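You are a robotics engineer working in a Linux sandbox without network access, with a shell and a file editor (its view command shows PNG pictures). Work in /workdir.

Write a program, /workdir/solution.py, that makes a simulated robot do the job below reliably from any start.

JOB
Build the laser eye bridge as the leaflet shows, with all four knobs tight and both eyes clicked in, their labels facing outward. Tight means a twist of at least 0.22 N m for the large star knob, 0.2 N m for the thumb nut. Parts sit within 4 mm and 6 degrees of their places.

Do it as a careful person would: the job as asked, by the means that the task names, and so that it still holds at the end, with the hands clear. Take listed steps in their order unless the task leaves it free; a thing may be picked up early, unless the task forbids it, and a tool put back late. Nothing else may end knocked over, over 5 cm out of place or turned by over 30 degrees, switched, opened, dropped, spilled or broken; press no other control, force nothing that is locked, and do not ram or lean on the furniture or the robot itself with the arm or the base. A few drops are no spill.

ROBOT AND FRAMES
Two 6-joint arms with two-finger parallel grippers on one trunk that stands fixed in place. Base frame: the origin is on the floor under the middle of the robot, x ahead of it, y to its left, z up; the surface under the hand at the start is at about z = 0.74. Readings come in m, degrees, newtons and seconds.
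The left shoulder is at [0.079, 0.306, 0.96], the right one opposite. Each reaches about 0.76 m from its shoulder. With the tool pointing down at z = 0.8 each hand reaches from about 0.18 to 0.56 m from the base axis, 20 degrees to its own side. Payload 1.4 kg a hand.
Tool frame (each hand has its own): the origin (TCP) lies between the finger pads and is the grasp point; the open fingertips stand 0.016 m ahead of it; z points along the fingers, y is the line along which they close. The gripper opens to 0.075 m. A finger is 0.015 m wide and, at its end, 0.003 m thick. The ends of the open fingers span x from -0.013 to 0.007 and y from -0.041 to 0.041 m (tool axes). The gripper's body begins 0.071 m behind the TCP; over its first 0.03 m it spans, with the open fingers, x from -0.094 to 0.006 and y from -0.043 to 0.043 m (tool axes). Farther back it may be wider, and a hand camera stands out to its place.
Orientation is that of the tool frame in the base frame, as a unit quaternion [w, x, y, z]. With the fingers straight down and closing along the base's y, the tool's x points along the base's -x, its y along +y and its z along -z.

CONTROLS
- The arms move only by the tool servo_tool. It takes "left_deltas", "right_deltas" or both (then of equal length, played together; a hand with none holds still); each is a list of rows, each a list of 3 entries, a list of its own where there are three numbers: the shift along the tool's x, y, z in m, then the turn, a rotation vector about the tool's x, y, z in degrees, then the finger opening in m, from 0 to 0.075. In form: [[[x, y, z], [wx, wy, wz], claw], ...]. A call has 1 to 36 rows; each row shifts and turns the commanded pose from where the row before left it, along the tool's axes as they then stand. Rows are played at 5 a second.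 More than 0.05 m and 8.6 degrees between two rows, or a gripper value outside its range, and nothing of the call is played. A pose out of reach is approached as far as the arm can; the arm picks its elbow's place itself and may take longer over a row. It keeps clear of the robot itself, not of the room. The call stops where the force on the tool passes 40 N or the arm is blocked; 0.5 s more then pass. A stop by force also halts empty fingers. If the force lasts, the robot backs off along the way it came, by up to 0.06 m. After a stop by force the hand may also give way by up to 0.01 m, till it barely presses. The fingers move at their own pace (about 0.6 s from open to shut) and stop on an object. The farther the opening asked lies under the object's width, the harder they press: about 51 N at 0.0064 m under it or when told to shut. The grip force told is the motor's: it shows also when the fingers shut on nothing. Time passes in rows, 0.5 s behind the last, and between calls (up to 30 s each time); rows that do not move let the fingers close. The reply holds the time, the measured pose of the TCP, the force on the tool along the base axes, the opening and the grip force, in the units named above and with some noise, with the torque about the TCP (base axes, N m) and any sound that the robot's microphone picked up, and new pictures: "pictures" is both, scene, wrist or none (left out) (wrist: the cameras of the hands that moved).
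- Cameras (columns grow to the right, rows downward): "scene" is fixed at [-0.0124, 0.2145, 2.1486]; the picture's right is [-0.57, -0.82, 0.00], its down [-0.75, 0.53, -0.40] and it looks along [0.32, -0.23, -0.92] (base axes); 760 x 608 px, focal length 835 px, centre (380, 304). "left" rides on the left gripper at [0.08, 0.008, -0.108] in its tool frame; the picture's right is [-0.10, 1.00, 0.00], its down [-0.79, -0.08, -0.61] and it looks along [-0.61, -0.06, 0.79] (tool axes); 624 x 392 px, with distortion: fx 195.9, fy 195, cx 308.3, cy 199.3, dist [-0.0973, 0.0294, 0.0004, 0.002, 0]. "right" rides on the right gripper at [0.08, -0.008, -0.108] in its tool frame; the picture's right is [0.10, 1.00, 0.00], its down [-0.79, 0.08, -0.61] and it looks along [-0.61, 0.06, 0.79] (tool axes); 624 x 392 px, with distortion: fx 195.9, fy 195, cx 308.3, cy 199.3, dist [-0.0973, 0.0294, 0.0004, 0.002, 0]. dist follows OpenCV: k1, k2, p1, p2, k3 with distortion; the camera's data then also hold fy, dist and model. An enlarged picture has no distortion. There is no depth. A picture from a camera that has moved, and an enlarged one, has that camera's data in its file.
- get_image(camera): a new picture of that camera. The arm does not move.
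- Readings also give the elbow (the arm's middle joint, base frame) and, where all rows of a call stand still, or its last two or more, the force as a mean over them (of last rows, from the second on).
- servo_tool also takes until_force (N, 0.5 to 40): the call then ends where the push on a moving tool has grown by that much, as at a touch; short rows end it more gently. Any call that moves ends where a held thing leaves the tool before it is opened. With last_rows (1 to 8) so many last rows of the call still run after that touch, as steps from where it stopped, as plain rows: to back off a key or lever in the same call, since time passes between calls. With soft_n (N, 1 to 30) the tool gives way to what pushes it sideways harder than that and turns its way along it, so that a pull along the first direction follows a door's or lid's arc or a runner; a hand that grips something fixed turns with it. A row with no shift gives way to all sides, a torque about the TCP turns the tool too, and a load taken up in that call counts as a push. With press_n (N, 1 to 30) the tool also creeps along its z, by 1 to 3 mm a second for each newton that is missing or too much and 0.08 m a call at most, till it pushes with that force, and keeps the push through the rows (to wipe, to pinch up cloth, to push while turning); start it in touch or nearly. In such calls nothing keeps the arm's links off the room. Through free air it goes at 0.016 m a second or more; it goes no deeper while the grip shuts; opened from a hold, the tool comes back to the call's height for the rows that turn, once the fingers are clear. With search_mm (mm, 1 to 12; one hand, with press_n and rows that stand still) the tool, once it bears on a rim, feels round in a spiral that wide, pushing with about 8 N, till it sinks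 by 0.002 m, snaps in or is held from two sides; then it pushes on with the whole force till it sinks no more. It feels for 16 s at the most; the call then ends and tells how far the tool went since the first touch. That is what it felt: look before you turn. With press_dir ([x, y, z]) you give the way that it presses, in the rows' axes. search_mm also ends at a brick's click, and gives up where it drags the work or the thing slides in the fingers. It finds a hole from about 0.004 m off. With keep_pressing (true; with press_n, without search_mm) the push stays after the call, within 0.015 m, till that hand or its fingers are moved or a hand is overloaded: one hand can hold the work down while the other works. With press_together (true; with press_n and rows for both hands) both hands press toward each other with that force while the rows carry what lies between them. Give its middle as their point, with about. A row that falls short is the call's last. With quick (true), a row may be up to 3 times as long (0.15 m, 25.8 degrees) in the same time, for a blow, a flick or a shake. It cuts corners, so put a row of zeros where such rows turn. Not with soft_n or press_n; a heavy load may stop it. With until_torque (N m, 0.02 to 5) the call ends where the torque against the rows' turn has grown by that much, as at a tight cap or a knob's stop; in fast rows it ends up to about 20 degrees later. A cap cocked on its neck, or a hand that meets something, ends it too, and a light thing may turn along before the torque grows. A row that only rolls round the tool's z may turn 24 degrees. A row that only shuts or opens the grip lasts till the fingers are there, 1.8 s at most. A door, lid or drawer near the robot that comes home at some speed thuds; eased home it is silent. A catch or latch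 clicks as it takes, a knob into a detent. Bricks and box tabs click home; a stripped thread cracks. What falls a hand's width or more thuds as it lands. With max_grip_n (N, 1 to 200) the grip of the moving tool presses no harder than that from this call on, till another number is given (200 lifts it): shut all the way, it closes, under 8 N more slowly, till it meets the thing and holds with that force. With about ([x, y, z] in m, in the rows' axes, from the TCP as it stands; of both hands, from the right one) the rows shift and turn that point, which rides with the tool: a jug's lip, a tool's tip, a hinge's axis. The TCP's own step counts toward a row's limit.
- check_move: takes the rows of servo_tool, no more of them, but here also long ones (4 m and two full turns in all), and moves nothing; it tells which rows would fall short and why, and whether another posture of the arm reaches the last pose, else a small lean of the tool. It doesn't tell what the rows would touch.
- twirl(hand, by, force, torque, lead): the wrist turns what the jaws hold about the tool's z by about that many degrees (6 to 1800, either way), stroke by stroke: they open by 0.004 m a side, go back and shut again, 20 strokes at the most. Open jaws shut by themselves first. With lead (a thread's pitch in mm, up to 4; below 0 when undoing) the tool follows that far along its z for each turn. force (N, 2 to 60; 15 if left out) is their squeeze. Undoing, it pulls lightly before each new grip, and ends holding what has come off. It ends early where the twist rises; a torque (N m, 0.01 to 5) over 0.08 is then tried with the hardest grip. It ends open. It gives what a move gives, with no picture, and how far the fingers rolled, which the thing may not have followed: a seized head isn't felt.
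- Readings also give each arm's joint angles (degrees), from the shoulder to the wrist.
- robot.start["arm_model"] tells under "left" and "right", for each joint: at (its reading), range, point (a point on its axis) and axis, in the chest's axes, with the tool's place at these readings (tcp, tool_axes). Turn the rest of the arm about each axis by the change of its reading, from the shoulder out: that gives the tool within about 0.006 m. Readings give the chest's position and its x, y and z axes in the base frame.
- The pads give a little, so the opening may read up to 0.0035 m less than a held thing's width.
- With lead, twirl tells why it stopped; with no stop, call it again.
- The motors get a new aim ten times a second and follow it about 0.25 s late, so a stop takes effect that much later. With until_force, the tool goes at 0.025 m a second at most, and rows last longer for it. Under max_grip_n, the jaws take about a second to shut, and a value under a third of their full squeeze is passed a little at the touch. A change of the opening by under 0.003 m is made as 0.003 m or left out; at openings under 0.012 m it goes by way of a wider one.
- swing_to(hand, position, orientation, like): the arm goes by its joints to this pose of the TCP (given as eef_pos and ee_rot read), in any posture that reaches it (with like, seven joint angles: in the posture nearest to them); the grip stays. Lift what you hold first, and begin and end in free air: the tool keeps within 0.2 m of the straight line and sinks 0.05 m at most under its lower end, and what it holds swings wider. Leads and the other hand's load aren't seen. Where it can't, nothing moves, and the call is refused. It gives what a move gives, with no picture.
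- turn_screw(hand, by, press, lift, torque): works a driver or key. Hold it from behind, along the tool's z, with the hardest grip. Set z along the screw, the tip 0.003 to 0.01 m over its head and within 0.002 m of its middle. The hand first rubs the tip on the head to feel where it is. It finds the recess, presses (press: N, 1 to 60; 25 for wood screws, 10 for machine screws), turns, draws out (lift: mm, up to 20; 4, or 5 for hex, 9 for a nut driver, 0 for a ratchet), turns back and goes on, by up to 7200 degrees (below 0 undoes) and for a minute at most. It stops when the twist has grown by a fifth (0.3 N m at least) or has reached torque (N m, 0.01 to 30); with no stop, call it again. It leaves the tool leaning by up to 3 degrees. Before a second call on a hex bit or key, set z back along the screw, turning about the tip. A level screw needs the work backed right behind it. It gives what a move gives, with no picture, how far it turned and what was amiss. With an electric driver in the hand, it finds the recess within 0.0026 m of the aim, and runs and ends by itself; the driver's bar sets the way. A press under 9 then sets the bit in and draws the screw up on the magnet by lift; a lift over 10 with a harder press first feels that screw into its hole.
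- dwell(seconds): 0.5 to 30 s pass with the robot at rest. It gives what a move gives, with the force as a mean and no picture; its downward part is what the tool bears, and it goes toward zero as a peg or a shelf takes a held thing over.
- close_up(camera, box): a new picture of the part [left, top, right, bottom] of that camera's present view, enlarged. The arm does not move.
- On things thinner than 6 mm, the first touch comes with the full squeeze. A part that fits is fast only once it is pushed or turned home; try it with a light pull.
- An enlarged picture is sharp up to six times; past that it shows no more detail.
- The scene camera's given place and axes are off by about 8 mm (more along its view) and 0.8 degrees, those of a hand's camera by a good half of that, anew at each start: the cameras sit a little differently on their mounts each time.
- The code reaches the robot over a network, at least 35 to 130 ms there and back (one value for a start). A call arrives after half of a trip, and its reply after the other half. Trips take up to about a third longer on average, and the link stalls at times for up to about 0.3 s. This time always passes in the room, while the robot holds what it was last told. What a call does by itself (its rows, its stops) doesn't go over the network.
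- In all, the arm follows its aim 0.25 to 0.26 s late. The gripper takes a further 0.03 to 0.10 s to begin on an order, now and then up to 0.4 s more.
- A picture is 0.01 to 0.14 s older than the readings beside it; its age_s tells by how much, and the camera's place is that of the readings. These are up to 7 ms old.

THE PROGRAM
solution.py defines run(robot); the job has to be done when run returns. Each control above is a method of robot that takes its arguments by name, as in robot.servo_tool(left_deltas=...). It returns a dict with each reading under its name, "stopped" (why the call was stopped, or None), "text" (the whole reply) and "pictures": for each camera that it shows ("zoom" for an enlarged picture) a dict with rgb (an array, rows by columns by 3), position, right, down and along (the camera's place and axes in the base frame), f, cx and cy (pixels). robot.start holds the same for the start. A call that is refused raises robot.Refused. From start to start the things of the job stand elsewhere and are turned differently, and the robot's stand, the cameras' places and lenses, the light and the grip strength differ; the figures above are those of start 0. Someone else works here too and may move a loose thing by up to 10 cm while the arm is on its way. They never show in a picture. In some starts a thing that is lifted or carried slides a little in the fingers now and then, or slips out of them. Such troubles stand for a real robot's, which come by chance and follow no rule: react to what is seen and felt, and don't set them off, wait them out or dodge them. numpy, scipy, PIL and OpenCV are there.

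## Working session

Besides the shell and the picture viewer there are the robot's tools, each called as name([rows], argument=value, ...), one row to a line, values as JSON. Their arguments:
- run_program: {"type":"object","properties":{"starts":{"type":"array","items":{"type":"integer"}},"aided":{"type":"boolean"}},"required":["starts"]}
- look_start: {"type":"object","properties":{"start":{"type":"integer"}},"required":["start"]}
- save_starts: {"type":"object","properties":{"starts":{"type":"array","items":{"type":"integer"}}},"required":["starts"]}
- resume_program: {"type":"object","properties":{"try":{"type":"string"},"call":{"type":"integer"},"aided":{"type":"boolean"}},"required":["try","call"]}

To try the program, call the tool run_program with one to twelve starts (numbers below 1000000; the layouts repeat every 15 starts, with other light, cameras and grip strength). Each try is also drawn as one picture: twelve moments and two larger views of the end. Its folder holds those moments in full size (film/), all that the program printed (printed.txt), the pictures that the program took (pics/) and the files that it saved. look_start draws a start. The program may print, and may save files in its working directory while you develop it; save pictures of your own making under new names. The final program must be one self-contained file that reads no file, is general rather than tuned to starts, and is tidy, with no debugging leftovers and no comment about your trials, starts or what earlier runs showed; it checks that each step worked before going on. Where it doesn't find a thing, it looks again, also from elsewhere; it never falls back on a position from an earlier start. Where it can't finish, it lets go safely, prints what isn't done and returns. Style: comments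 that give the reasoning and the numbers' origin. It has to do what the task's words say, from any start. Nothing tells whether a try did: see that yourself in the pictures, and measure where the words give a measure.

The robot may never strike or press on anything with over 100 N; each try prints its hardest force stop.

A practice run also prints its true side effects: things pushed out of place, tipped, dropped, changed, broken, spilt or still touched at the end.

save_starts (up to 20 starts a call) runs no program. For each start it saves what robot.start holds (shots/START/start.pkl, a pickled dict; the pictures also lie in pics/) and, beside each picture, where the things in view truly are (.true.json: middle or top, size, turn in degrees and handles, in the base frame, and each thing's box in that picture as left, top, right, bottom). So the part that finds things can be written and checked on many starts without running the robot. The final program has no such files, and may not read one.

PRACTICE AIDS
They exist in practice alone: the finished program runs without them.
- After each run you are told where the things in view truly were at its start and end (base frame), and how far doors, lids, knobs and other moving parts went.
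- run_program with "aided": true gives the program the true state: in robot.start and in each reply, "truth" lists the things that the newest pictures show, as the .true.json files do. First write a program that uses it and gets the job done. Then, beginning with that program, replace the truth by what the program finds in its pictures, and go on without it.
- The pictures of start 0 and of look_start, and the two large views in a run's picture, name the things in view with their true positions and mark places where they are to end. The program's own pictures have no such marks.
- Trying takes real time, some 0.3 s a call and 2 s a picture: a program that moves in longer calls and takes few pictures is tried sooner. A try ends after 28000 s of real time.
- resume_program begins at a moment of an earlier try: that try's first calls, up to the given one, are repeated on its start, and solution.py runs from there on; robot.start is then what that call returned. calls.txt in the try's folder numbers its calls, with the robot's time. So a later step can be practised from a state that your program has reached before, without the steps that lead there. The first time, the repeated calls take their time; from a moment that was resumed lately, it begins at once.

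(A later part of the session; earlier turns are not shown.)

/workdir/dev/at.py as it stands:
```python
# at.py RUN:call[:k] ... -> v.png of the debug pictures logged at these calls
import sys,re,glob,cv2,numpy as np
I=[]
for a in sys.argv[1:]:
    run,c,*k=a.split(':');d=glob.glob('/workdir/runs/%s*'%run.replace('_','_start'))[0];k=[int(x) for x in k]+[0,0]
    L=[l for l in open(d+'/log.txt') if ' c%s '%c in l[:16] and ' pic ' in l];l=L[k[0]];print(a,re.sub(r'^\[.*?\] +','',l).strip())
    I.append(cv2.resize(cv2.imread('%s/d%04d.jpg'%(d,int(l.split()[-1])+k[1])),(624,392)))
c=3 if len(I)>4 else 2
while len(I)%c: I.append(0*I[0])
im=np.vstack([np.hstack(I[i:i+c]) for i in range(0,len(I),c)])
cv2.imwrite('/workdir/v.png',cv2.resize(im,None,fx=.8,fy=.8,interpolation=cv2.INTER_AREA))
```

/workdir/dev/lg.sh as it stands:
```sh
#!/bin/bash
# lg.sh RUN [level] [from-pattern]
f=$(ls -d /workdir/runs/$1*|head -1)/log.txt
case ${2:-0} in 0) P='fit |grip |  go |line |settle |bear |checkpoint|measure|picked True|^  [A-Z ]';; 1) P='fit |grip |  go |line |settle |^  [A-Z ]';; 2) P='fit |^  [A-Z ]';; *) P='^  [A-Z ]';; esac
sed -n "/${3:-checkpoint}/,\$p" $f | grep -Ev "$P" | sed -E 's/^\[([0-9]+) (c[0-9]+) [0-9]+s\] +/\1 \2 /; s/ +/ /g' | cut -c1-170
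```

```bash
cd /workdir; dev/lg.sh 035_start39 2 "c53[0-9] " | head -34 | cut -c1-150; echo; dev/lg.sh 035_start44 2 "c132[0-9] " | head -26 | cut -c1-150
```

```text
926 c530 bear 0.0 err [-1.34 -0.56 0.13 | 0.38 -0.39 1.09] F [5.0, -1.8, 0.4] tw 0.45 w 35.4 
928 c531 bear 0.0 err [-1.39 -0.77 0.12 | 0.32 -0.32 0.99] F [4.8, -1.7, -0.5] tw 0.4 w 35.4 
929 c532 bear 0.0 err [-1.34 -1.23 0.09 | 0.16 -0.23 1.18] F [3.5, -2.7, 0.6] tw 0.38 w 35.4 
930 c533 bear 0.0 err [-1.36 -1.22 0.01 | 0.34 -0.35 1.03] F [4.7, -1.6, -0.1] tw 0.32 w 35.4 
931 c534 bear 0.0 err [-1.29 -0.66 0.16 | 0.13 -0.23 0.84] F [3.5, -2.2, -0.2] tw 0.27 w 35.0 
932 c535 bear 0.0 err [-1.12 -0.62 0.07 | 0.22 -0.33 0.92] F [3.2, -0.8, 0.7] tw 0.28 w 34.7 
933 c536 bear 0.0 err [-1.16 -0.54 -0.04 | 0.32 -0.32 1.01] F [3.3, -1.0, 0.0] tw 0.23 w 34.7 
935 c537 bear 0.0 err [-1.60 -0.73 -0.20 | 0.31 -0.60 1.57] F [3.3, -2.1, -0.6] tw 0.49 w 34.3 
936 c538 bear 0.0 err [-1.02 -1.28 -0.13 | 0.12 -0.09 0.96] F [3.2, -1.9, 0.0] tw 0.3 w 34.0 
937 c539 bear 0.0 err [-1.62 -1.30 -0.23 | 0.04 -0.35 1.58] F [3.4, -2.5, -0.4] tw 0.53 w 33.7 
939 c541 grip 47.2 -> 46.9 0.0 moved [0.43 -0.38 -0.15 | -0.12 -0.02 -0.18]
939 c543 gauge star knob 0.0 [0.37 -0.44 -1.04 | 0.60 -0.08 26.16]
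943 c544 line err [0.97 0.36 4.42 | -0.05 -0.08 0.08] F [0.0, -0.3, -1.5] sag [ 0.14 -0.07 -0.58 0.42 -0.03 0.14]
943 c544 === checkpoint 544 star knob
943 c545 scan scene
943 c545 PICK star knob [637.88 116.44 756.61] left cost 2.1 tilt 40 open 53 pinch [ 0. -0. 21.]
951 c546 go right [-52. 5. 97. 69. -1. -7.] err [ 0.36 0.3 -0.44 0.51 -0.17 0.1 ] 7s
957 c548 grip 53.2 -> 53.4 0.0 moved [-0.26 0.22 -1.58 | 0.07 0.17 0.01]
957 c548 go left [-22. 54. 51. 36. -19. -24.] err [-0.32 -0.24 -0.44 0.17 0.39 0.07] 14s
960 c550 line err [1.33 10.42 -68.87 | 1.56 1.00 2.29] F [-4.0, -0.3, 24.1] sag [ 0.55 5.57 2.16 -6.54 -2.04 -0.66]
963 c552 STOPPED servo_tool stopped in row 8 (left hand): the force on the tool passed its limit at 45 N (the readings are from after the stop); the c
963 c552 EXTRA {'stops so far': '1, the hardest at 45 N'}
963 c553 EXTRA {'stops so far': '1, the hardest at 45 N'}
963 c553 PRINT Step not done, as the left hand was stopped: stopped in row 8 (left hand): the force on the tool passed its limit at 45 N (the readings
965 c554 EXTRA {'stops so far': '1, the hardest at 45 N'}
967 c555 EXTRA {'stops so far': '1, the hardest at 45 N'}
967 c555 line err [-8.07 -0.50 36.41 | -0.75 0.47 -0.85] F [-7.3, 1.8, -0.4] sag [ 0.55 2.78 0.64 -1.3 -1.34 -0.55]
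967 c555 EXTRA {'stops so far': '1, the hardest at 45 N'}
967 c555 === checkpoint 555 star knob
967 c556 scan scene
967 c556 PICK star knob [638.45 118.92 751.13] left cost 2.1 tilt 39 open 53 pinch [-0. -0. 21.]
972 c557 EXTRA {'stops so far': '1, the hardest at 45 N'}
973 c558 EXTRA {'stops so far': '1, the hardest at 45 N'}
973 c558 PRINT Step not done, as the left hand was stopped on its way: it fell short of its aim; trying again.

2083 c1325 settle [2.16 -2.10 4.27 | -0.10 -0.89 -0.19] -> [2.11 0.09 2.53 | -0.14 -0.21 1.38] False 10
2087 c1327 bear 2.5 err [-4.33 2.17 -0.24 | 0.11 0.51 -0.60] F [-14.0, 12.7, -3.5] tw 0.06 w 23.5 
2089 c1328 bear 2.5 err [4.45 -0.90 0.97 | -0.14 -0.87 -0.09] F [2.4, -1.8, -5.6] tw 0.03 w 23.5 
2092 c1329 bear 2.5 err [-4.35 0.99 0.29 | 0.31 0.50 -0.81] F [-13.3, 11.4, -4.6] tw 0.05 w 23.5 
2094 c1330 bear 2.5 err [4.08 -0.31 1.31 | -0.00 -1.33 -0.06] F [3.6, -1.7, -5.3] tw -0.01 w 23.5 
2096 c1331 bear 2.5 err [-0.72 -0.57 0.26 | 0.16 -0.58 -1.18] F [-9.2, 10.3, -4.3] tw -0.01 w 23.5 
2096 c1331 slide travel [2.66 2.77 3.17 2.11] 
2096 c1331 feel [-0.47 -0.58 0.30 | 0.16 -0.58 -1.18]
2098 c1332 bear 2.5 err [1.53 6.70 0.36 | 0.03 0.05 1.06] F [-10.1, 12.5, -4.2] tw -0.05 w 23.5 
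2100 c1333 bear 2.5 err [0.62 -4.70 1.20 | -0.24 -0.81 -1.34] F [1.7, -1.4, -5.6] tw 0.1 w 23.5 
2102 c1334 bear 2.5 err [1.27 1.22 0.69 | -0.16 -0.74 -0.06] F [-9.5, 11.4, -4.3] tw -0.09 w 23.5 
2102 c1334 slide travel [1.15 0.86] 
2102 c1336 PRINT Step not done, as the seat of the thumb nut cannot be made out; trying again.
2108 c1339 line err [0.91 1.59 23.18 | -0.47 -0.35 1.89] F [-6.6, 5.4, -19.9] sag [ -0.12 -3.73 -4.98 -12.56 -1.78 2.08]
2108 c1339 === checkpoint 1339 thumb nut held
2110 c1340 go left [-45. 29. 82. 17. -20. -16.] err [ 0.56 3.55 -0.29 -1.73 1.27 1.26] 3s
2112 c1342 line err [-5.27 2.28 -1.30 | -0.63 1.28 0.72] F [12.7, -10.4, -17.1] sag [ -0.44 -6.75 -4.6 -10.89 -2.59 -0.02]
2112 c1344 PRINT Step not done, as the seat of the thumb nut cannot be made out; trying again.
2118 c1347 line err [1.68 1.19 21.87 | -0.03 -1.86 0.82] F [4.8, 0.7, -30.1] sag [-0.63 -7.46 -5.82 -9.56 -3.78 0.23]
2118 c1347 === checkpoint 1347 thumb nut held
2120 c1348 STOPPED servo_tool stopped in row 3 (left hand): the force on the tool passed its limit at 45 N (the readings are from after the stop); the
2120 c1348 EXTRA {'stops so far': '1, the hardest at 45 N'}
2121 c1349 EXTRA {'stops so far': '1, the hardest at 45 N'}
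2121 c1349 PRINT Step not done, as the left hand was stopped on its way: stopped in row 3 (left hand): the force on the tool passed its limit at 45 N 
2123 c1350 EXTRA {'stops so far': '1, the hardest at 45 N'}
2125 c1351 STOPPED servo_tool stopped in row 7 (left hand): the force on the tool passed its limit at 44 N (the readings are from after the stop); the
```

```bash
cd /workdir; sed -i 's/^sed -n "\/${3:-checkpoint}\/,\\$p" $f | grep -Ev "$P"/& | grep -v "EXTRA {.stops"/' dev/lg.sh; dev/lg.sh 035_start44 3 "c127[0-9] " | sed '/c1327 /,$d' | grep -v "grip\|checkpoint" | tail -32 | cut -c1-140; python dev/at.py 035_44:1336:1 035_44:146:1 035_39:637 035_49:830
```

```text
2034 c1273 settle [-0.20 -1.11 2.00 | -0.53 0.14 0.38] -> [0.12 -1.13 1.32 | 0.47 -0.21 -0.75] False 10
2034 c1275 fit thumb nut q 0.86 n 197 [-1.86 0.53 -1.57 | -0.03 1.06 0.12] pic 806
2034 c1275 fit seat q 0.81 n 452 [2.97 -0.38 0.51 | -0.02 0.00 0.42] pic 808
2034 c1275 measure: part-home [-3.61 1.01 9.30 | -0.75 0.97 0.07] depth 9.0 seat-nominal [2.97 -0.38 0.51 | -0.02 0.00 0.42]
2036 c1276 line err [3.20 -1.46 3.88 | 0.24 -1.14 -0.21] F [-2.2, 4.5, -2.9] sag [ 0.46 -0.99 0.13 -1.26 1.66 -1.23]
2046 c1286 settle [3.73 -1.37 3.94 | 0.24 -1.14 -0.21] -> [3.15 -0.46 2.79 | -0.45 -0.91 2.54] False 10
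2046 c1288 fit thumb nut q 0.82 n 182 [-0.01 -0.02 0.13 | -0.48 -0.34 0.66] pic 810
2046 c1288 fit seat q 0.78 n 425 [3.30 -3.67 1.28 | 0.01 0.00 -0.32] pic 812
2046 c1288 measure: part-home [-3.42 3.35 9.29 | -0.34 0.32 -1.24] depth 9.0 seat-nominal [3.30 -3.67 1.28 | 0.01 0.00 -0.32]
2048 c1289 line err [1.89 -5.07 3.91 | -0.17 -0.61 -0.52] F [-7.8, 8.0, -0.3] sag [ 0.38 -0.87 -0.98 -7.49 -2.42 3.81]
2058 c1299 settle [2.16 -5.18 3.95 | -0.17 -0.61 -0.52] -> [1.35 -2.97 2.47 | -0.08 -0.19 0.69] False 10
2058 c1301 fit thumb nut q 0.77 n 166 [-0.70 0.26 0.18 | -0.21 0.03 0.54] pic 814
2058 c1301 fit seat q 0.50 n 381 [0.40 -2.27 3.97 | 0.00 0.00 -0.07] pic 816
2058 c1301 measure: part-home [1.03 1.57 7.85 | -0.38 -0.07 -0.48] depth 9.0 seat-nominal [0.40 -2.27 3.97 | 0.00 0.00 -0.07]
2061 c1302 line err [-1.54 -3.20 4.40 | 0.01 -0.11 -0.17] F [-8.3, 9.5, -6.1] sag [ 0.07 -0.9 -1.61 -13.5 -1.33 2.91]
2071 c1312 settle [-1.49 -3.21 4.41 | 0.01 -0.11 -0.17] -> [-0.31 -1.08 2.92 | 0.01 -0.12 1.54] False 10
2071 c1314 fit thumb nut q 0.87 n 186 [0.67 -0.55 -0.32 | -0.00 0.82 0.17] pic 818
2071 c1314 fit seat q 0.66 n 471 [4.64 -2.00 4.77 | 0.00 0.00 -0.04] pic 820
2071 c1314 measure: part-home [-3.31 0.04 9.19 | -0.32 0.70 -1.51] depth 9.0 seat-nominal [4.64 -2.00 4.77 | 0.00 0.00 -0.04]
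2073 c1315 line err [1.75 -2.04 4.21 | -0.10 -0.89 -0.19] F [-7.6, 9.8, -8.0] sag [ 0.02 -3.22 -1.7 -13.38 -0.1 1.24]
2083 c1325 settle [2.16 -2.10 4.27 | -0.10 -0.89 -0.19] -> [2.11 0.09 2.53 | -0.14 -0.21 1.38] False 10
035_44:1336:1 fit seat q 0.34 n 169 [-0.20 0.26 1.57 | 0.01 0.00 -0.27] pic 824
035_44:146:1 votes reflector strip [0. 0.] pic 67
035_39:637 fit star knob q 0.15 n 20 [-2.38 -4.49 -0.06 | 0.07 -0.03 0.32] pic 271
035_49:830 fit star knob q 0.41 n 76 [0.57 -1.04 0.22 | -0.00 -0.22 1.86] pic 677
```

View /workdir/v.png

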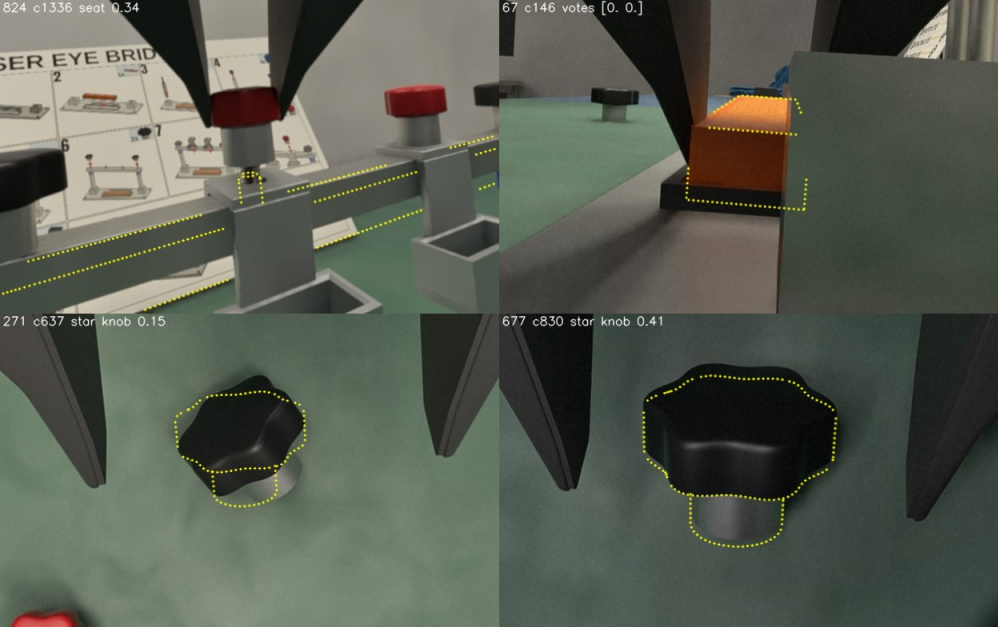

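```bash
cd /workdir; ls; ls src dev; wc -l src/*
```

```text
dev
leaf.png
pics
runs
shots
solution.py
src
src_ctx8
src_ctx9
start0
v.png
v0.png
v1.png
v2.png
dev:
C.py
L.py
M.py
S.py
at.py
cal_10.pkl
cal_8.pkl
ed.py
exp0.py
exp1.py
exp2.py
hooks.py
kin.py
lg.sh
log.py
m1.pkl
m1.py
m10.py
m11.py
m12.py
m13.py
m14.py
m2.pkl
m2.py
m3.py
m4.py
m5.py
m6.py
m7.py
m8.pkl
m8.py
m9.pkl
m9.py
mis.sh
mk.sh
r1.py
r10.py
r11.py
r12.py
r13.py
r14.py
r2.py
r3.py
r4.py
r5.py
r6.py
r7.py
r8.py
r9.py
sh.py
t1.py
t10.py
t11.py
t12.py
t13.py
t14.py
t15.py
t16.py
t17.py
t18.py
t19.py
t2.py
t20.py
t21.py
t22.py
t23.py
t24.py
t25.py
t26.py
t27.py
t28.py
t29.py
t3.py
t30.py
t31.py
t32.py
t4.py
t5.py
t6.py
t7.py
t8.py
t9.py
u.py
vis.py
world.py
xlib.py

src:
10_geometry.py
20_vision.py
30_things.py
40_arm.py
45_blobs.py
50_bench.py
55_survey.py
57_calibrate.py
60_plan.py
70_hand.py
75_join.py
80_screw.py
90_job.py
   185 src/10_geometry.py
   341 src/20_vision.py
   328 src/30_things.py
   305 src/40_arm.py
    53 src/45_blobs.py
   181 src/50_bench.py
   159 src/55_survey.py
   130 src/57_calibrate.py
   237 src/60_plan.py
   181 src/70_hand.py
   189 src/75_join.py
   128 src/80_screw.py
   159 src/90_job.py
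  2576 total
```

```bash
cd /workdir; cat src/10_*.py src/40_*.py
```

```text
"""Builds the laser eye bridge that the leaflet shows.

The arms are soft and read their own pose a few degrees wrong, while the parts fit within a
millimetre. So the program works by sight:

1. Each hand looks at its own fingers and at the screwed-down base from several sides. That gives
   the errors of its joints and of its camera's mount.
2. The loose parts are found by colour and measured by laying their outlines on enlarged pictures.
3. For each step of the leaflet a planner picks arm and grasp. Where no single grasp reaches from the
   part to its place, the part is set down on the way and taken anew.
4. Above its place the held part and the place are measured in the same picture, lined up, and
   joined. Each step is checked before the next begins.

Lengths are in metres and angles in radians, except where a table says millimetres or degrees.
"""
import itertools
from collections import namedtuple

import cv2
import numpy as np
from scipy.optimize import least_squares
from scipy.spatial import ConvexHull
from scipy.spatial.transform import Rotation

MM = 1e-3
DEG = np.pi / 180
TABLE = 0.74                    # the table's top, from the task
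UP = np.array([0., 0., 1.])


class Mishap(Exception):
    """Something did not go as planned; the step can be tried again."""


class GiveUp(Exception):
    """The job cannot be finished."""


# ----------------------------------------------------------------------------------------------
# Poses: 4 x 4 matrices, or stacks of them
# ----------------------------------------------------------------------------------------------

def turn(axis, angle):
    """Pose that turns by `angle` about coordinate axis 0, 1 or 2."""
    i, j = (axis + 1) % 3, (axis + 2) % 3
    T = np.zeros(np.shape(angle) + (4, 4))
    T[..., axis, axis] = T[..., 3, 3] = 1
    T[..., i, i] = T[..., j, j] = np.cos(angle)
    T[..., j, i] = np.sin(angle)
    T[..., i, j] = -T[..., j, i]
    return T


def frame(R=np.eye(3), p=(0., 0., 0.)):
    T = np.zeros(np.broadcast_shapes(np.shape(R)[:-2], np.shape(p)[:-1]) + (4, 4))
    T[..., :3, :3], T[..., :3, 3], T[..., 3, 3] = R, p, 1
    return T


def shift(x=0., y=0., z=0.):
    return frame(p=np.stack(np.broadcast_arrays(x, y, z), -1))


def inverse(T):
    R = np.swapaxes(T[..., :3, :3], -1, -2)
    return frame(R, -(R @ T[..., :3, 3:])[..., 0])


def pose_of(x):
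    """Pose from a shift and a rotation vector."""
    return frame(Rotation.from_rotvec(x[..., 3:]).as_matrix(), x[..., :3])


def vector_of(T):
    return np.concatenate([T[..., :3, 3], Rotation.from_matrix(T[..., :3, :3]).as_rotvec()], -1)


def place(T, points):
    return np.asarray(points) @ T[:3, :3].T + T[:3, 3]


def about(point, T):
    """The motion T, carried out about `point` instead of the origin."""
    return frame(p=point) @ T @ frame(p=-np.asarray(point))


def unit(v):
    v = np.asarray(v, float)
    return v / (np.linalg.norm(v, axis=-1, keepdims=True) + 1e-12)


def length(v):
    return np.linalg.norm(v, axis=-1)


def spread(mm, degrees):
    """Six standard deviations of a pose, from one or three numbers each."""
    return np.r_[np.broadcast_to(mm, 3) * MM, np.broadcast_to(degrees, 3) * DEG]


def pointing(azimuth, tilt):
    """Tool with level jaws, its fingers leaning from straight down toward `azimuth`."""
    return turn(2, azimuth) @ turn(1, np.pi - tilt)


# ----------------------------------------------------------------------------------------------
# The arm's chain. Lengths and joint ranges are those of robot.start["arm_model"].
# ----------------------------------------------------------------------------------------------

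SHOULDER_OUT, UPPER_ARM, FOREARM, ELBOW_OUT, WRIST = 0.02, 0.264, 0.245, 0.06, 0.074
WRIST_TO_TCP = np.array([0.044, 0., 0.1663])
ELBOW_STRAIGHT = np.arctan2(ELBOW_OUT, FOREARM)
# Some degrees inside the true ranges, since the command has to lead the joint against friction.
# The elbow stays bent by 12 degrees, which costs 3 mm of reach and keeps it off its singularity;
# folded tighter than 138 degrees it can bring the hand against the shoulder.
JOINT_LOW = np.array([-110, -60, 12 + ELBOW_STRAIGHT / DEG, -84, -84, -114]) * DEG
JOINT_HIGH = np.array([110, 114, 138, 84, 84, 114]) * DEG


def chain(q):
    """Elbow, forearm's end, wrist frame and tool frame, seen from the shoulder."""
    a, b, c = q[..., 1], q[..., 1] + q[..., 2], q[..., 1] + q[..., 2] + q[..., 3]
    out = np.stack([np.cos(q[..., 0]), np.sin(q[..., 0]), 0 * a], -1)

    def step(r, z):
        return out * r[..., None] + UP * z[..., None]

    elbow = step(SHOULDER_OUT + UPPER_ARM * np.sin(a), UPPER_ARM * np.cos(a))
    end = elbow + step(FOREARM * np.sin(b) - ELBOW_OUT * np.cos(b), FOREARM * np.cos(b) + ELBOW_OUT * np.sin(b))
    wrist = frame(p=end + step(WRIST * np.sin(c), WRIST * np.cos(c))) @ turn(2, q[..., 0]) @ turn(1, c)
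    return elbow, end, wrist, wrist @ turn(0, q[..., 4]) @ turn(2, q[..., 5]) @ frame(p=WRIST_TO_TCP)


def joints_for(T):
    """Inverse of `chain`, elbow up. Out of reach, the elbow comes out straight."""
    R = T[..., :3, :3]
    w = T[..., :3, 3] - R @ WRIST_TO_TCP
    heading = np.arctan2(w[..., 1], w[..., 0])
    M = turn(2, -heading)[..., :3, :3] @ R
    pitch = np.arctan2(M[..., 0, 2], M[..., 2, 2]) % (2 * np.pi)
    r = np.hypot(w[..., 0], w[..., 1]) - SHOULDER_OUT - WRIST * np.sin(pitch)
    z = w[..., 2] - WRIST * np.cos(pitch)
    a, b = UPPER_ARM, np.hypot(FOREARM, ELBOW_OUT)
    bend = np.arccos(np.clip((r * r + z * z - a * a - b * b) / (2 * a * b), -1, 1))
    lift = np.arctan2(r, z) - np.arctan2(b * np.sin(bend), a + b * np.cos(bend))
    elbow = bend + ELBOW_STRAIGHT
    return np.stack([heading, lift, elbow, pitch - lift - elbow, -np.arcsin(np.clip(M[..., 1, 2], -1, 1)),
                     np.arctan2(M[..., 1, 0], M[..., 1, 1])], -1)


def room(q):
    """How far the tightest joint is from its limit; negative beyond it."""
    return np.minimum(q - JOINT_LOW, JOINT_HIGH - q).min(-1)


def gravity_load(q):
    """Rough share of the arm's weight that bends each joint, about 1 at full stretch."""
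    a, b, c = q[..., 1], q[..., 1] + q[..., 2], q[..., 1] + q[..., 2] + q[..., 3]
    hand = np.sin(c) * np.cos(q[..., 4])
    elbow = 0.12 * hand + 0.5 * np.sin(b - ELBOW_STRAIGHT)
    return np.stack([0 * a, elbow + 0.8 * np.sin(a), elbow, hand, np.sin(q[..., 4]) * np.cos(c), 0 * a], -1)


def levers(q):
    """The tool's place, and for each joint the shift and the turn that it gives the tool."""
    elbow, end, wrist, tool = chain(q)
    level, tip = wrist[..., :3, 1], tool[..., :3, 3]
    axes = np.stack([UP + 0 * level, level, level, level, wrist[..., :3, 0], tool[..., :3, 2]], -2)
    hinges = np.stack([0 * end, SHOULDER_OUT * np.cross(level, UP), elbow, end] + [wrist[..., :3, 3]] * 2, -2)
    return tip, np.concatenate([np.cross(axes, tip[..., None, :] - hinges), axes], -1)


def jacobian(pose, q):
    """Change of the shift and the turn of pose(q), in the outer axes, with each joint."""
    T = pose(q[..., None, :] + 1e-6 * np.vstack([np.zeros(6), np.eye(6)]))
    return np.swapaxes(difference(T[..., 1:, :, :], T[..., :1, :, :]), -1, -2) / 1e-6


def difference(goal, T):
    """Shift and turn, in the outer axes, that bring T to goal."""
    turns = goal[..., :3, :3] @ np.swapaxes(T[..., :3, :3], -1, -2)
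    turns = Rotation.from_matrix(turns.reshape(-1, 3, 3)).as_rotvec().reshape(turns.shape[:-1])
    return np.concatenate([goal[..., :3, 3] - T[..., :3, 3], turns], -1)


# ----------------------------------------------------------------------------------------------
# An arm: its calibration, its camera, and motion that allows for soft, sticky joints
# ----------------------------------------------------------------------------------------------

OPEN = 0.075
# From pushing on the table and from the lag of the readings behind the command.
STIFFNESS = np.array([80., 80., 80., 10., 10., 10.])                    # N m a radian
FRICTION = np.array([0.22, 0.7, 0.45, 0.35, 0.4, 0.3]) * DEG            # how far a command leads a moving joint
SCATTER = np.array([0.08, 0.12, 0.2, 0.15, 0.12, 0.12]) * DEG           # how far off a nudged joint stops
TEAMS = np.array(list(itertools.product((0, 1), repeat=6)))[1:]         # all choices of joints
# The unknowns of a calibration: name, usual values, and how much they may differ from these.
ERRORS = (("zero", np.zeros(6), np.array([1, 1, 1, 3, 3, 2]) * DEG),
          ("root", np.zeros(6), spread([10, 10, 5], 0.7)),
          ("mount", np.zeros(6), spread(6, 0.4)),
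          ("play", np.array([0.15, 0.04, 0.01, 0.01, 0.04, 0.04]) * DEG, np.array([3, 2, 1, 1, 2, 2]) * DEG / 100),
          ("droop", np.array([0, 0.15, 0, 0.2, 0.25, 0]) * DEG, np.array([0.001, 2, 2, 2, 1.5, 0.001]) * DEG / 10))


class Calibration:
    """Where an arm and its camera truly are, given its readings.

    Besides an offset of each joint, the whole arm seems shifted and tilted at its root. Seen against
    the base, that error fades as the arm stretches, as if no joint gave more than 8 degrees to it.
    """

    def __init__(self, shoulder, camera, x):
        self.x, self.shoulder = x, frame(p=shoulder)
        self.zero, self.root, mount, self.play, self.droop = (usual + part * size for (_, usual, size), part
                                                              in zip(ERRORS, x.reshape(-1, 6)))
        self.mount = camera @ pose_of(mount)

    def angles(self, links):
        q = links + self.zero
        q = q + self.droop * gravity_load(q)
        tip, J = levers(q)
        error = np.concatenate([self.root[:3] + np.cross(self.root[3:], tip), self.root[3:] + 0 * tip], -1)
        more = np.linalg.solve(J @ np.swapaxes(J, -1, -2) + 2e-4 * np.eye(6), J @ error[..., None])[..., 0]
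        return q + more / np.maximum(np.abs(more).max(-1, keepdims=True) / (8 * DEG), 1)

    def tool(self, links):
        return self.shoulder @ chain(self.angles(links))[3]

    def links(self, T, rounds=4):
        """The inverse of `tool`. Each round leaves about a tenth of the error."""
        angles = joints_for(inverse(self.shoulder) @ T)
        links, reached = angles - self.zero, angles[..., 2] > ELBOW_STRAIGHT + DEG
        for _ in range(rounds):
            links[reached] += angles[reached] - self.angles(links[reached])
        return links


class Arm:
    """`links` are the joint readings less the gears' play; all paths are given in these."""

    def __init__(self, robot, name):
        self.robot, self.name, self.side = robot, name, 1 if name == "left" else -1
        model = robot.start["arm_model"][name]
        self.shoulder = np.array([*model["point"][0][:2], robot.start["chest position"][2] + model["point"][1][2]])
        self.q = self.from_degrees(model["at"])
        self.camera = inverse(self.read_pose(self.q)) @ given_pose(robot.start["pictures"][name])
        self.calibrate(np.zeros(6 * len(ERRORS)))
        self.centres, self.radii, self.opens = hand_balls(self.side)
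        self.slack = np.zeros(6)            # where each gear stands in its play, -1 to 1
        self.sag = np.zeros(6)              # the lead that each joint needs beyond friction and known load
        self.sent, self.aim = self.q.copy(), self.q.copy()       # the command, and the links it is to give
        self.band = FRICTION + self.true.play
        self.width = robot.start[name + "_width"]
        self.opening = min(self.width, OPEN)
        self.reply, self.lens = robot.start, View(robot.start["pictures"][name], name, np.eye(4))
        self.held, self.in_hand, self.heard = None, None, ""
        self.home = self.true.links(shift(0.24, 0.53 * self.side, 0.99) @ pointing(45 * DEG * self.side, 10 * DEG))

    def calibrate(self, x):
        self.true = Calibration(self.shoulder, self.camera, x)

    def from_degrees(self, readings):
        """The seven readings (one of them a dummy) as the angles of `chain`; the left arm is mirrored."""
        signs = np.array([-self.side, 1, 1, 1, -self.side, -self.side])
        return (np.array(readings, float)[[0, 1, 3, 4, 5, 6]] - [0, 0, 0, 0, 90, 0]) * signs * DEG

    def read_pose(self, q):
        return frame(p=self.shoulder) @ chain(q)[3]

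    @property
    def links(self):
        return self.q - self.true.play * self.slack

    @property
    def tool(self):
        return self.true.tool(self.links)

    @property
    def camera_pose(self):
        return self.tool @ self.true.mount

    @property
    def twist(self):
        """The torque that resists a clockwise turn about the upright."""
        return self.reply[self.name + "_moment"][2]

    @property
    def load(self):
        """Points on the held thing, in the tool frame."""
        return place(self.in_hand, self.held.kind.balls) if self.held else None

    def sees(self, tools, points, width):
        """For each tool pose: which points its camera shows, well inside the picture and past the fingers."""
        local = (points - tools[:, None, :3, 3]) @ tools[:, :3, :3]
        x, y, z = np.moveaxis(place(inverse(self.true.mount), local), -1, 0)
        hidden = hand_shape(width).hides(local.reshape(-1, 3), self.true.mount[:3, 3]).reshape(x.shape)
        return (np.abs(x) < 1.3 * z) & (np.abs(y) < 0.9 * z) & ~hidden

    def balls(self, links, width, load=None):
        """Centres and radii of balls that fill hand and forearm, and the points of a load in the tool frame."""
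        elbow, end, wrist, tool = chain(self.true.angles(links))
        width = np.broadcast_to(width, links.shape[:-1])
        hand = self.centres + self.opens[:, None] * width[..., None, None] * Y
        if load is not None:
            hand = np.concatenate([hand, np.broadcast_to(load, hand.shape[:-2] + load.shape)], -2)
        hand = hand @ np.swapaxes(tool[..., :3, :3], -1, -2) + tool[..., None, :3, 3]
        motor = wrist[..., :3, 3] - 0.065 * wrist[..., :3, 0]
        arm = np.stack([motor] + [end + (elbow - end) * t for t in np.linspace(0, 1, 6)], -2)
        radii = np.r_[np.full(7, 0.042), self.radii, np.zeros(0 if load is None else len(load))]
        return self.shoulder + np.concatenate([arm, hand], -2), radii

    def all_balls(self):
        """The whole arm as it stands."""
        centres, radii = self.balls(self.links, self.width)
        upper = np.linspace(centres[6], self.shoulder - 0.06 * UP, 8)
        return np.vstack([centres, upper]), np.r_[radii, np.full(8, 0.06)]

    # -- readings ------------------------------------------------------------------------------

    def refine(self, q, pose, T, sigma):
        """Joint readings are rounded to 0.1 degrees; a pose read with them is finer."""
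        J = jacobian(pose, q) / sigma[:, None]
        return q + np.linalg.solve(J.T @ J + np.eye(6) / (0.04 * DEG) ** 2, J.T @ (difference(T, pose(q)) / sigma))

    def take(self, reply, passed=()):
        """Takes in the readings of a reply. `passed` are the readings expected on the way there."""
        self.reply, before = reply, self.q
        w, *xyz = reply[self.name + "_ee_rot"]
        T = frame(Rotation.from_quat([*xyz, w]).as_matrix(), reply[self.name + "_eef_pos"])
        self.q = self.refine(self.from_degrees(reply[self.name + "_joint angles"]), self.read_pose, T, spread(0.1, 0.05))
        self.width = reply[self.name + "_width"]
        self.heard += str(reply.get("heard") or "")
        moved = np.where(np.abs(self.q - before) > 0.04 * DEG, self.q - before, 0)
        self.slack = np.clip(self.slack + moved / np.maximum(self.true.play, 1e-4), -1, 1)
        for q in passed:
            self.slack = np.where(np.abs(self.q - q) > 0.6 * DEG, np.sign(self.q - q), self.slack)

    def view(self, picture):
        self.q = self.refine(self.q, lambda q: self.read_pose(q) @ self.camera, given_pose(picture), spread(0.1, 0.01))
        view = View(picture, self.name, self.camera_pose)
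        view.paint(view.mask, hand_shape(self.width), self.tool, 0.5 * MM)
        return view

    # -- motion --------------------------------------------------------------------------------

    def swing(self, q):
        """A move by the joints. Afterwards the commanded pose, which no reading tells, is known."""
        T = self.read_pose(q)
        x, y, z, w = Rotation.from_matrix(T[:3, :3]).as_quat()
        self.take(self.robot.swing_to(hand=self.name, position=T[:3, 3].tolist(), orientation=[w, x, y, z]), [self.q])
        self.sent, self.aim = q.copy(), self.links

    def take_stock(self):
        """In free air, a lead of the command that friction cannot explain has to be sag."""
        self.aim = self.links
        lead = self.sent - self.aim - self.bearing(self.aim)
        self.sag = np.clip(self.sag, lead - 1.5 * self.band, lead + 1.5 * self.band)

    def lead_for(self, links, force, point):
        """How far the command has to lead the links for a point of the tool to exert a force."""
        return jacobian(lambda q: chain(q + self.true.zero)[3] @ frame(p=point), links)[:3].T @ force / STIFFNESS

    def bearing(self, links):
        """The lead that bears the weight of what the hand holds."""
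        if not self.held:
            return np.zeros(6)
        return self.lead_for(links, self.held.kind.weight * UP, place(self.in_hand, self.held.kind.middle))

    def rows_to(self, start, end, opening, quick):
        """Rows that lead the command from one set of joint angles to another."""
        limit = 3 if quick else 1
        for count in itertools.count(1):
            poses = chain(np.linspace(start, end, count + 1))[3]
            steps = vector_of(inverse(poses[:-1]) @ poses[1:])
            if length(steps[:, :3]).max() < 0.049 * limit and length(steps[:, 3:]).max() < 8.5 * DEG * limit:
                return [[step[:3].tolist(), (step[3:] / DEG).tolist(), float(opening)] for step in steps]

    def follow(self, path, opening=None, free=True, rest=1, push=0., **options):
        """Drives the links along a path, a row for each entry, and tells why it was stopped, if it was.

        The command of a moving joint is at the front edge of its dead band, that of a resting joint
        in the middle, where the robot's own rounding of the pose does not stir it. `push` is a further
        lead. A path that is not `free` may touch things, so its lag tells nothing about the joints.
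        """
        path = np.reshape(path, (-1, 6))
        openings = np.broadcast_to(self.opening if opening is None else opening, len(path))
        before, passed = self.links, np.vstack([self.aim, path[:-1]])
        ways = np.sign(path - passed) * (np.abs(path - passed) > 0.003 * DEG)
        rows = []
        for links, way, more, self.opening in zip(path, ways, np.broadcast_to(push, path.shape), openings):
            command = links + self.band * way + self.bearing(links) + self.sag + more
            rows += self.rows_to(self.sent, command, self.opening, options.get("quick"))
            self.sent, self.aim = command, links
        rows += [[[0, 0, 0], [0, 0, 0], float(self.opening)]] * rest
        for first in range(0, len(rows), 36):
            try:
                reply = self.robot.servo_tool(**{self.name + "_deltas": rows[first:first + 36]}, **options)
            except self.robot.Refused as refusal:
                reply = {**self.robot.dwell(seconds=0.5), "stopped": str(refusal)}
            if reply["stopped"]:
                self.take(reply)
                self.sent, self.aim = self.q.copy(), self.links
                self.swing(self.q)
                return reply["stopped"]
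        self.take(reply, passed + self.true.play * self.slack)
        if free:
            if np.abs(self.aim - self.links).max() > 8 * DEG:
                self.swing(self.q)
                return "it fell short of its aim"
            self.learn(ways[-1], self.links - before)

    def learn(self, way, moved):
        """Corrects the leads: where a joint has moved, the command is at the edge of its dead band."""
        lag = self.aim - self.links
        stirred = (way == 0) * np.sign(moved) * (np.abs(moved) > 0.1 * DEG)
        surprise = lag * np.abs(way) + (lag * np.abs(stirred) - self.band * stirred)
        self.sag = self.sag + surprise * np.where(np.abs(moved) > 0.04 * DEG, 0.3, 0.8)
        self.band = np.clip(self.band + 0.08 * surprise * (way + stirred), 0.4 * FRICTION, 2 * FRICTION)
        self.take_stock()

    def paced(self, corners, pace=1.):
        """A path through joint-space corners, 35 mm or 7 degrees a row, that eases in and out."""
        fine = np.vstack([np.linspace(a, b, 8, endpoint=False) for a, b in zip(corners, corners[1:])] + [corners[-1]])
        poses = chain(fine)[3]
        steps = vector_of(inverse(poses[:-1]) @ poses[1:])
        effort = np.max([length(steps[:, :3]) / 0.035, length(steps[:, 3:]) / (7 * DEG),
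                         np.abs(np.diff(fine, axis=0)).max(1) / (7 * DEG)], 0) / pace
        clock = np.r_[0, np.cumsum(effort + 1e-9)]
        count = int(np.ceil(clock[-1] + 1.5))
        speeds = np.minimum(np.minimum(0.5 * np.arange(1, count + 1), 0.12 * 3. ** np.minimum(np.arange(count), 3)[::-1]), 1)
        marks = np.cumsum(speeds) / speeds.sum() * clock[-1]
        return np.stack([np.interp(marks, clock, joint) for joint in fine.T], 1)

    def straight(self, T, pace=0.3):
        """The path on which the tool goes straight to T."""
        start = self.true.tool(self.aim)
        way = difference(T, start)
        share = np.linspace(0, 1, 2 + int(length(way[:3]) / 0.006 + length(way[3:]) / (3 * DEG)))[:, None]
        poses = frame(p=share * way[:3]) @ about(start[:3, 3], pose_of(share * np.r_[0, 0, 0, way[3:]])) @ start
        links = self.true.links(poses[1:])
        if room(links).min() < -3.5 * DEG:
            raise Mishap("a pose is out of reach")
        return self.paced(np.vstack([self.aim, links]), pace)

    def line(self, T, pace=0.3, **options):
        stopped = self.follow(self.straight(T, pace), **options)
        if stopped:
            raise Mishap("the %s hand was stopped: %s" % (self.name, stopped))

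    def settle(self, goal, tolerance, point=np.eye(4), rounds=10):
        """Nudges `point`, a frame on the tool, till it is within `tolerance` of goal.

        Every joint that moves may stop a little off, so as few as will do are used.
        """
        for _ in range(rounds):
            error = difference(goal, self.tool @ point) / tolerance
            if np.abs(error).max() < 1:
                return True
            J = jacobian(lambda links: self.true.tool(links) @ point, self.links) / tolerance[:, None]
            parts = J * TEAMS[:, None]
            across = np.swapaxes(parts, 1, 2)
            steps = np.linalg.solve(across @ parts + np.eye(6) / (3 * DEG) ** 2, across @ error[:, None])[..., 0]
            expected = (error - steps @ J.T) ** 2 + TEAMS @ (J * SCATTER).T ** 2
            self.nudge(steps[(expected ** 2).sum(1).argmin()])
        return np.abs(difference(goal, self.tool @ point) / tolerance).max() < 1

    def nudge(self, step, shares=(1,), **options):
        self.aim = self.links
        stopped = self.follow(self.aim + np.outer(shares, step), **options)
        if stopped:
            raise Mishap("the %s hand was stopped: %s" % (self.name, stopped))

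    def bear_down(self, tools, force, way=-UP, **options):
        """Leads the tool through poses while the fingers push; tells why it was stopped, if it was."""
        path = self.true.links(np.array(tools))
        push = [self.lead_for(links, each * way, PINCH) for links, each in zip(path, np.broadcast_to(force, len(path)))]
        return self.follow(path, free=False, rest=2, push=push, **options)

    def dip(self, point):
        """The turn of the shoulder that lowers a frame on the tool, for each metre."""
        return np.array([0, -1 / jacobian(lambda links: self.true.tool(links) @ point, self.links)[2, 1], 0, 0, 0, 0])

    def relax(self):
        """Takes the command back to where the links are, so that the hand pushes on nothing."""
        self.nudge(np.zeros(6), [0], free=False)

    def grip(self, opening, **options):
        self.opening = opening
        self.take(self.robot.servo_tool(**{self.name + "_deltas": [[[0, 0, 0], [0, 0, 0], float(opening)]] * 2}, **options))
```

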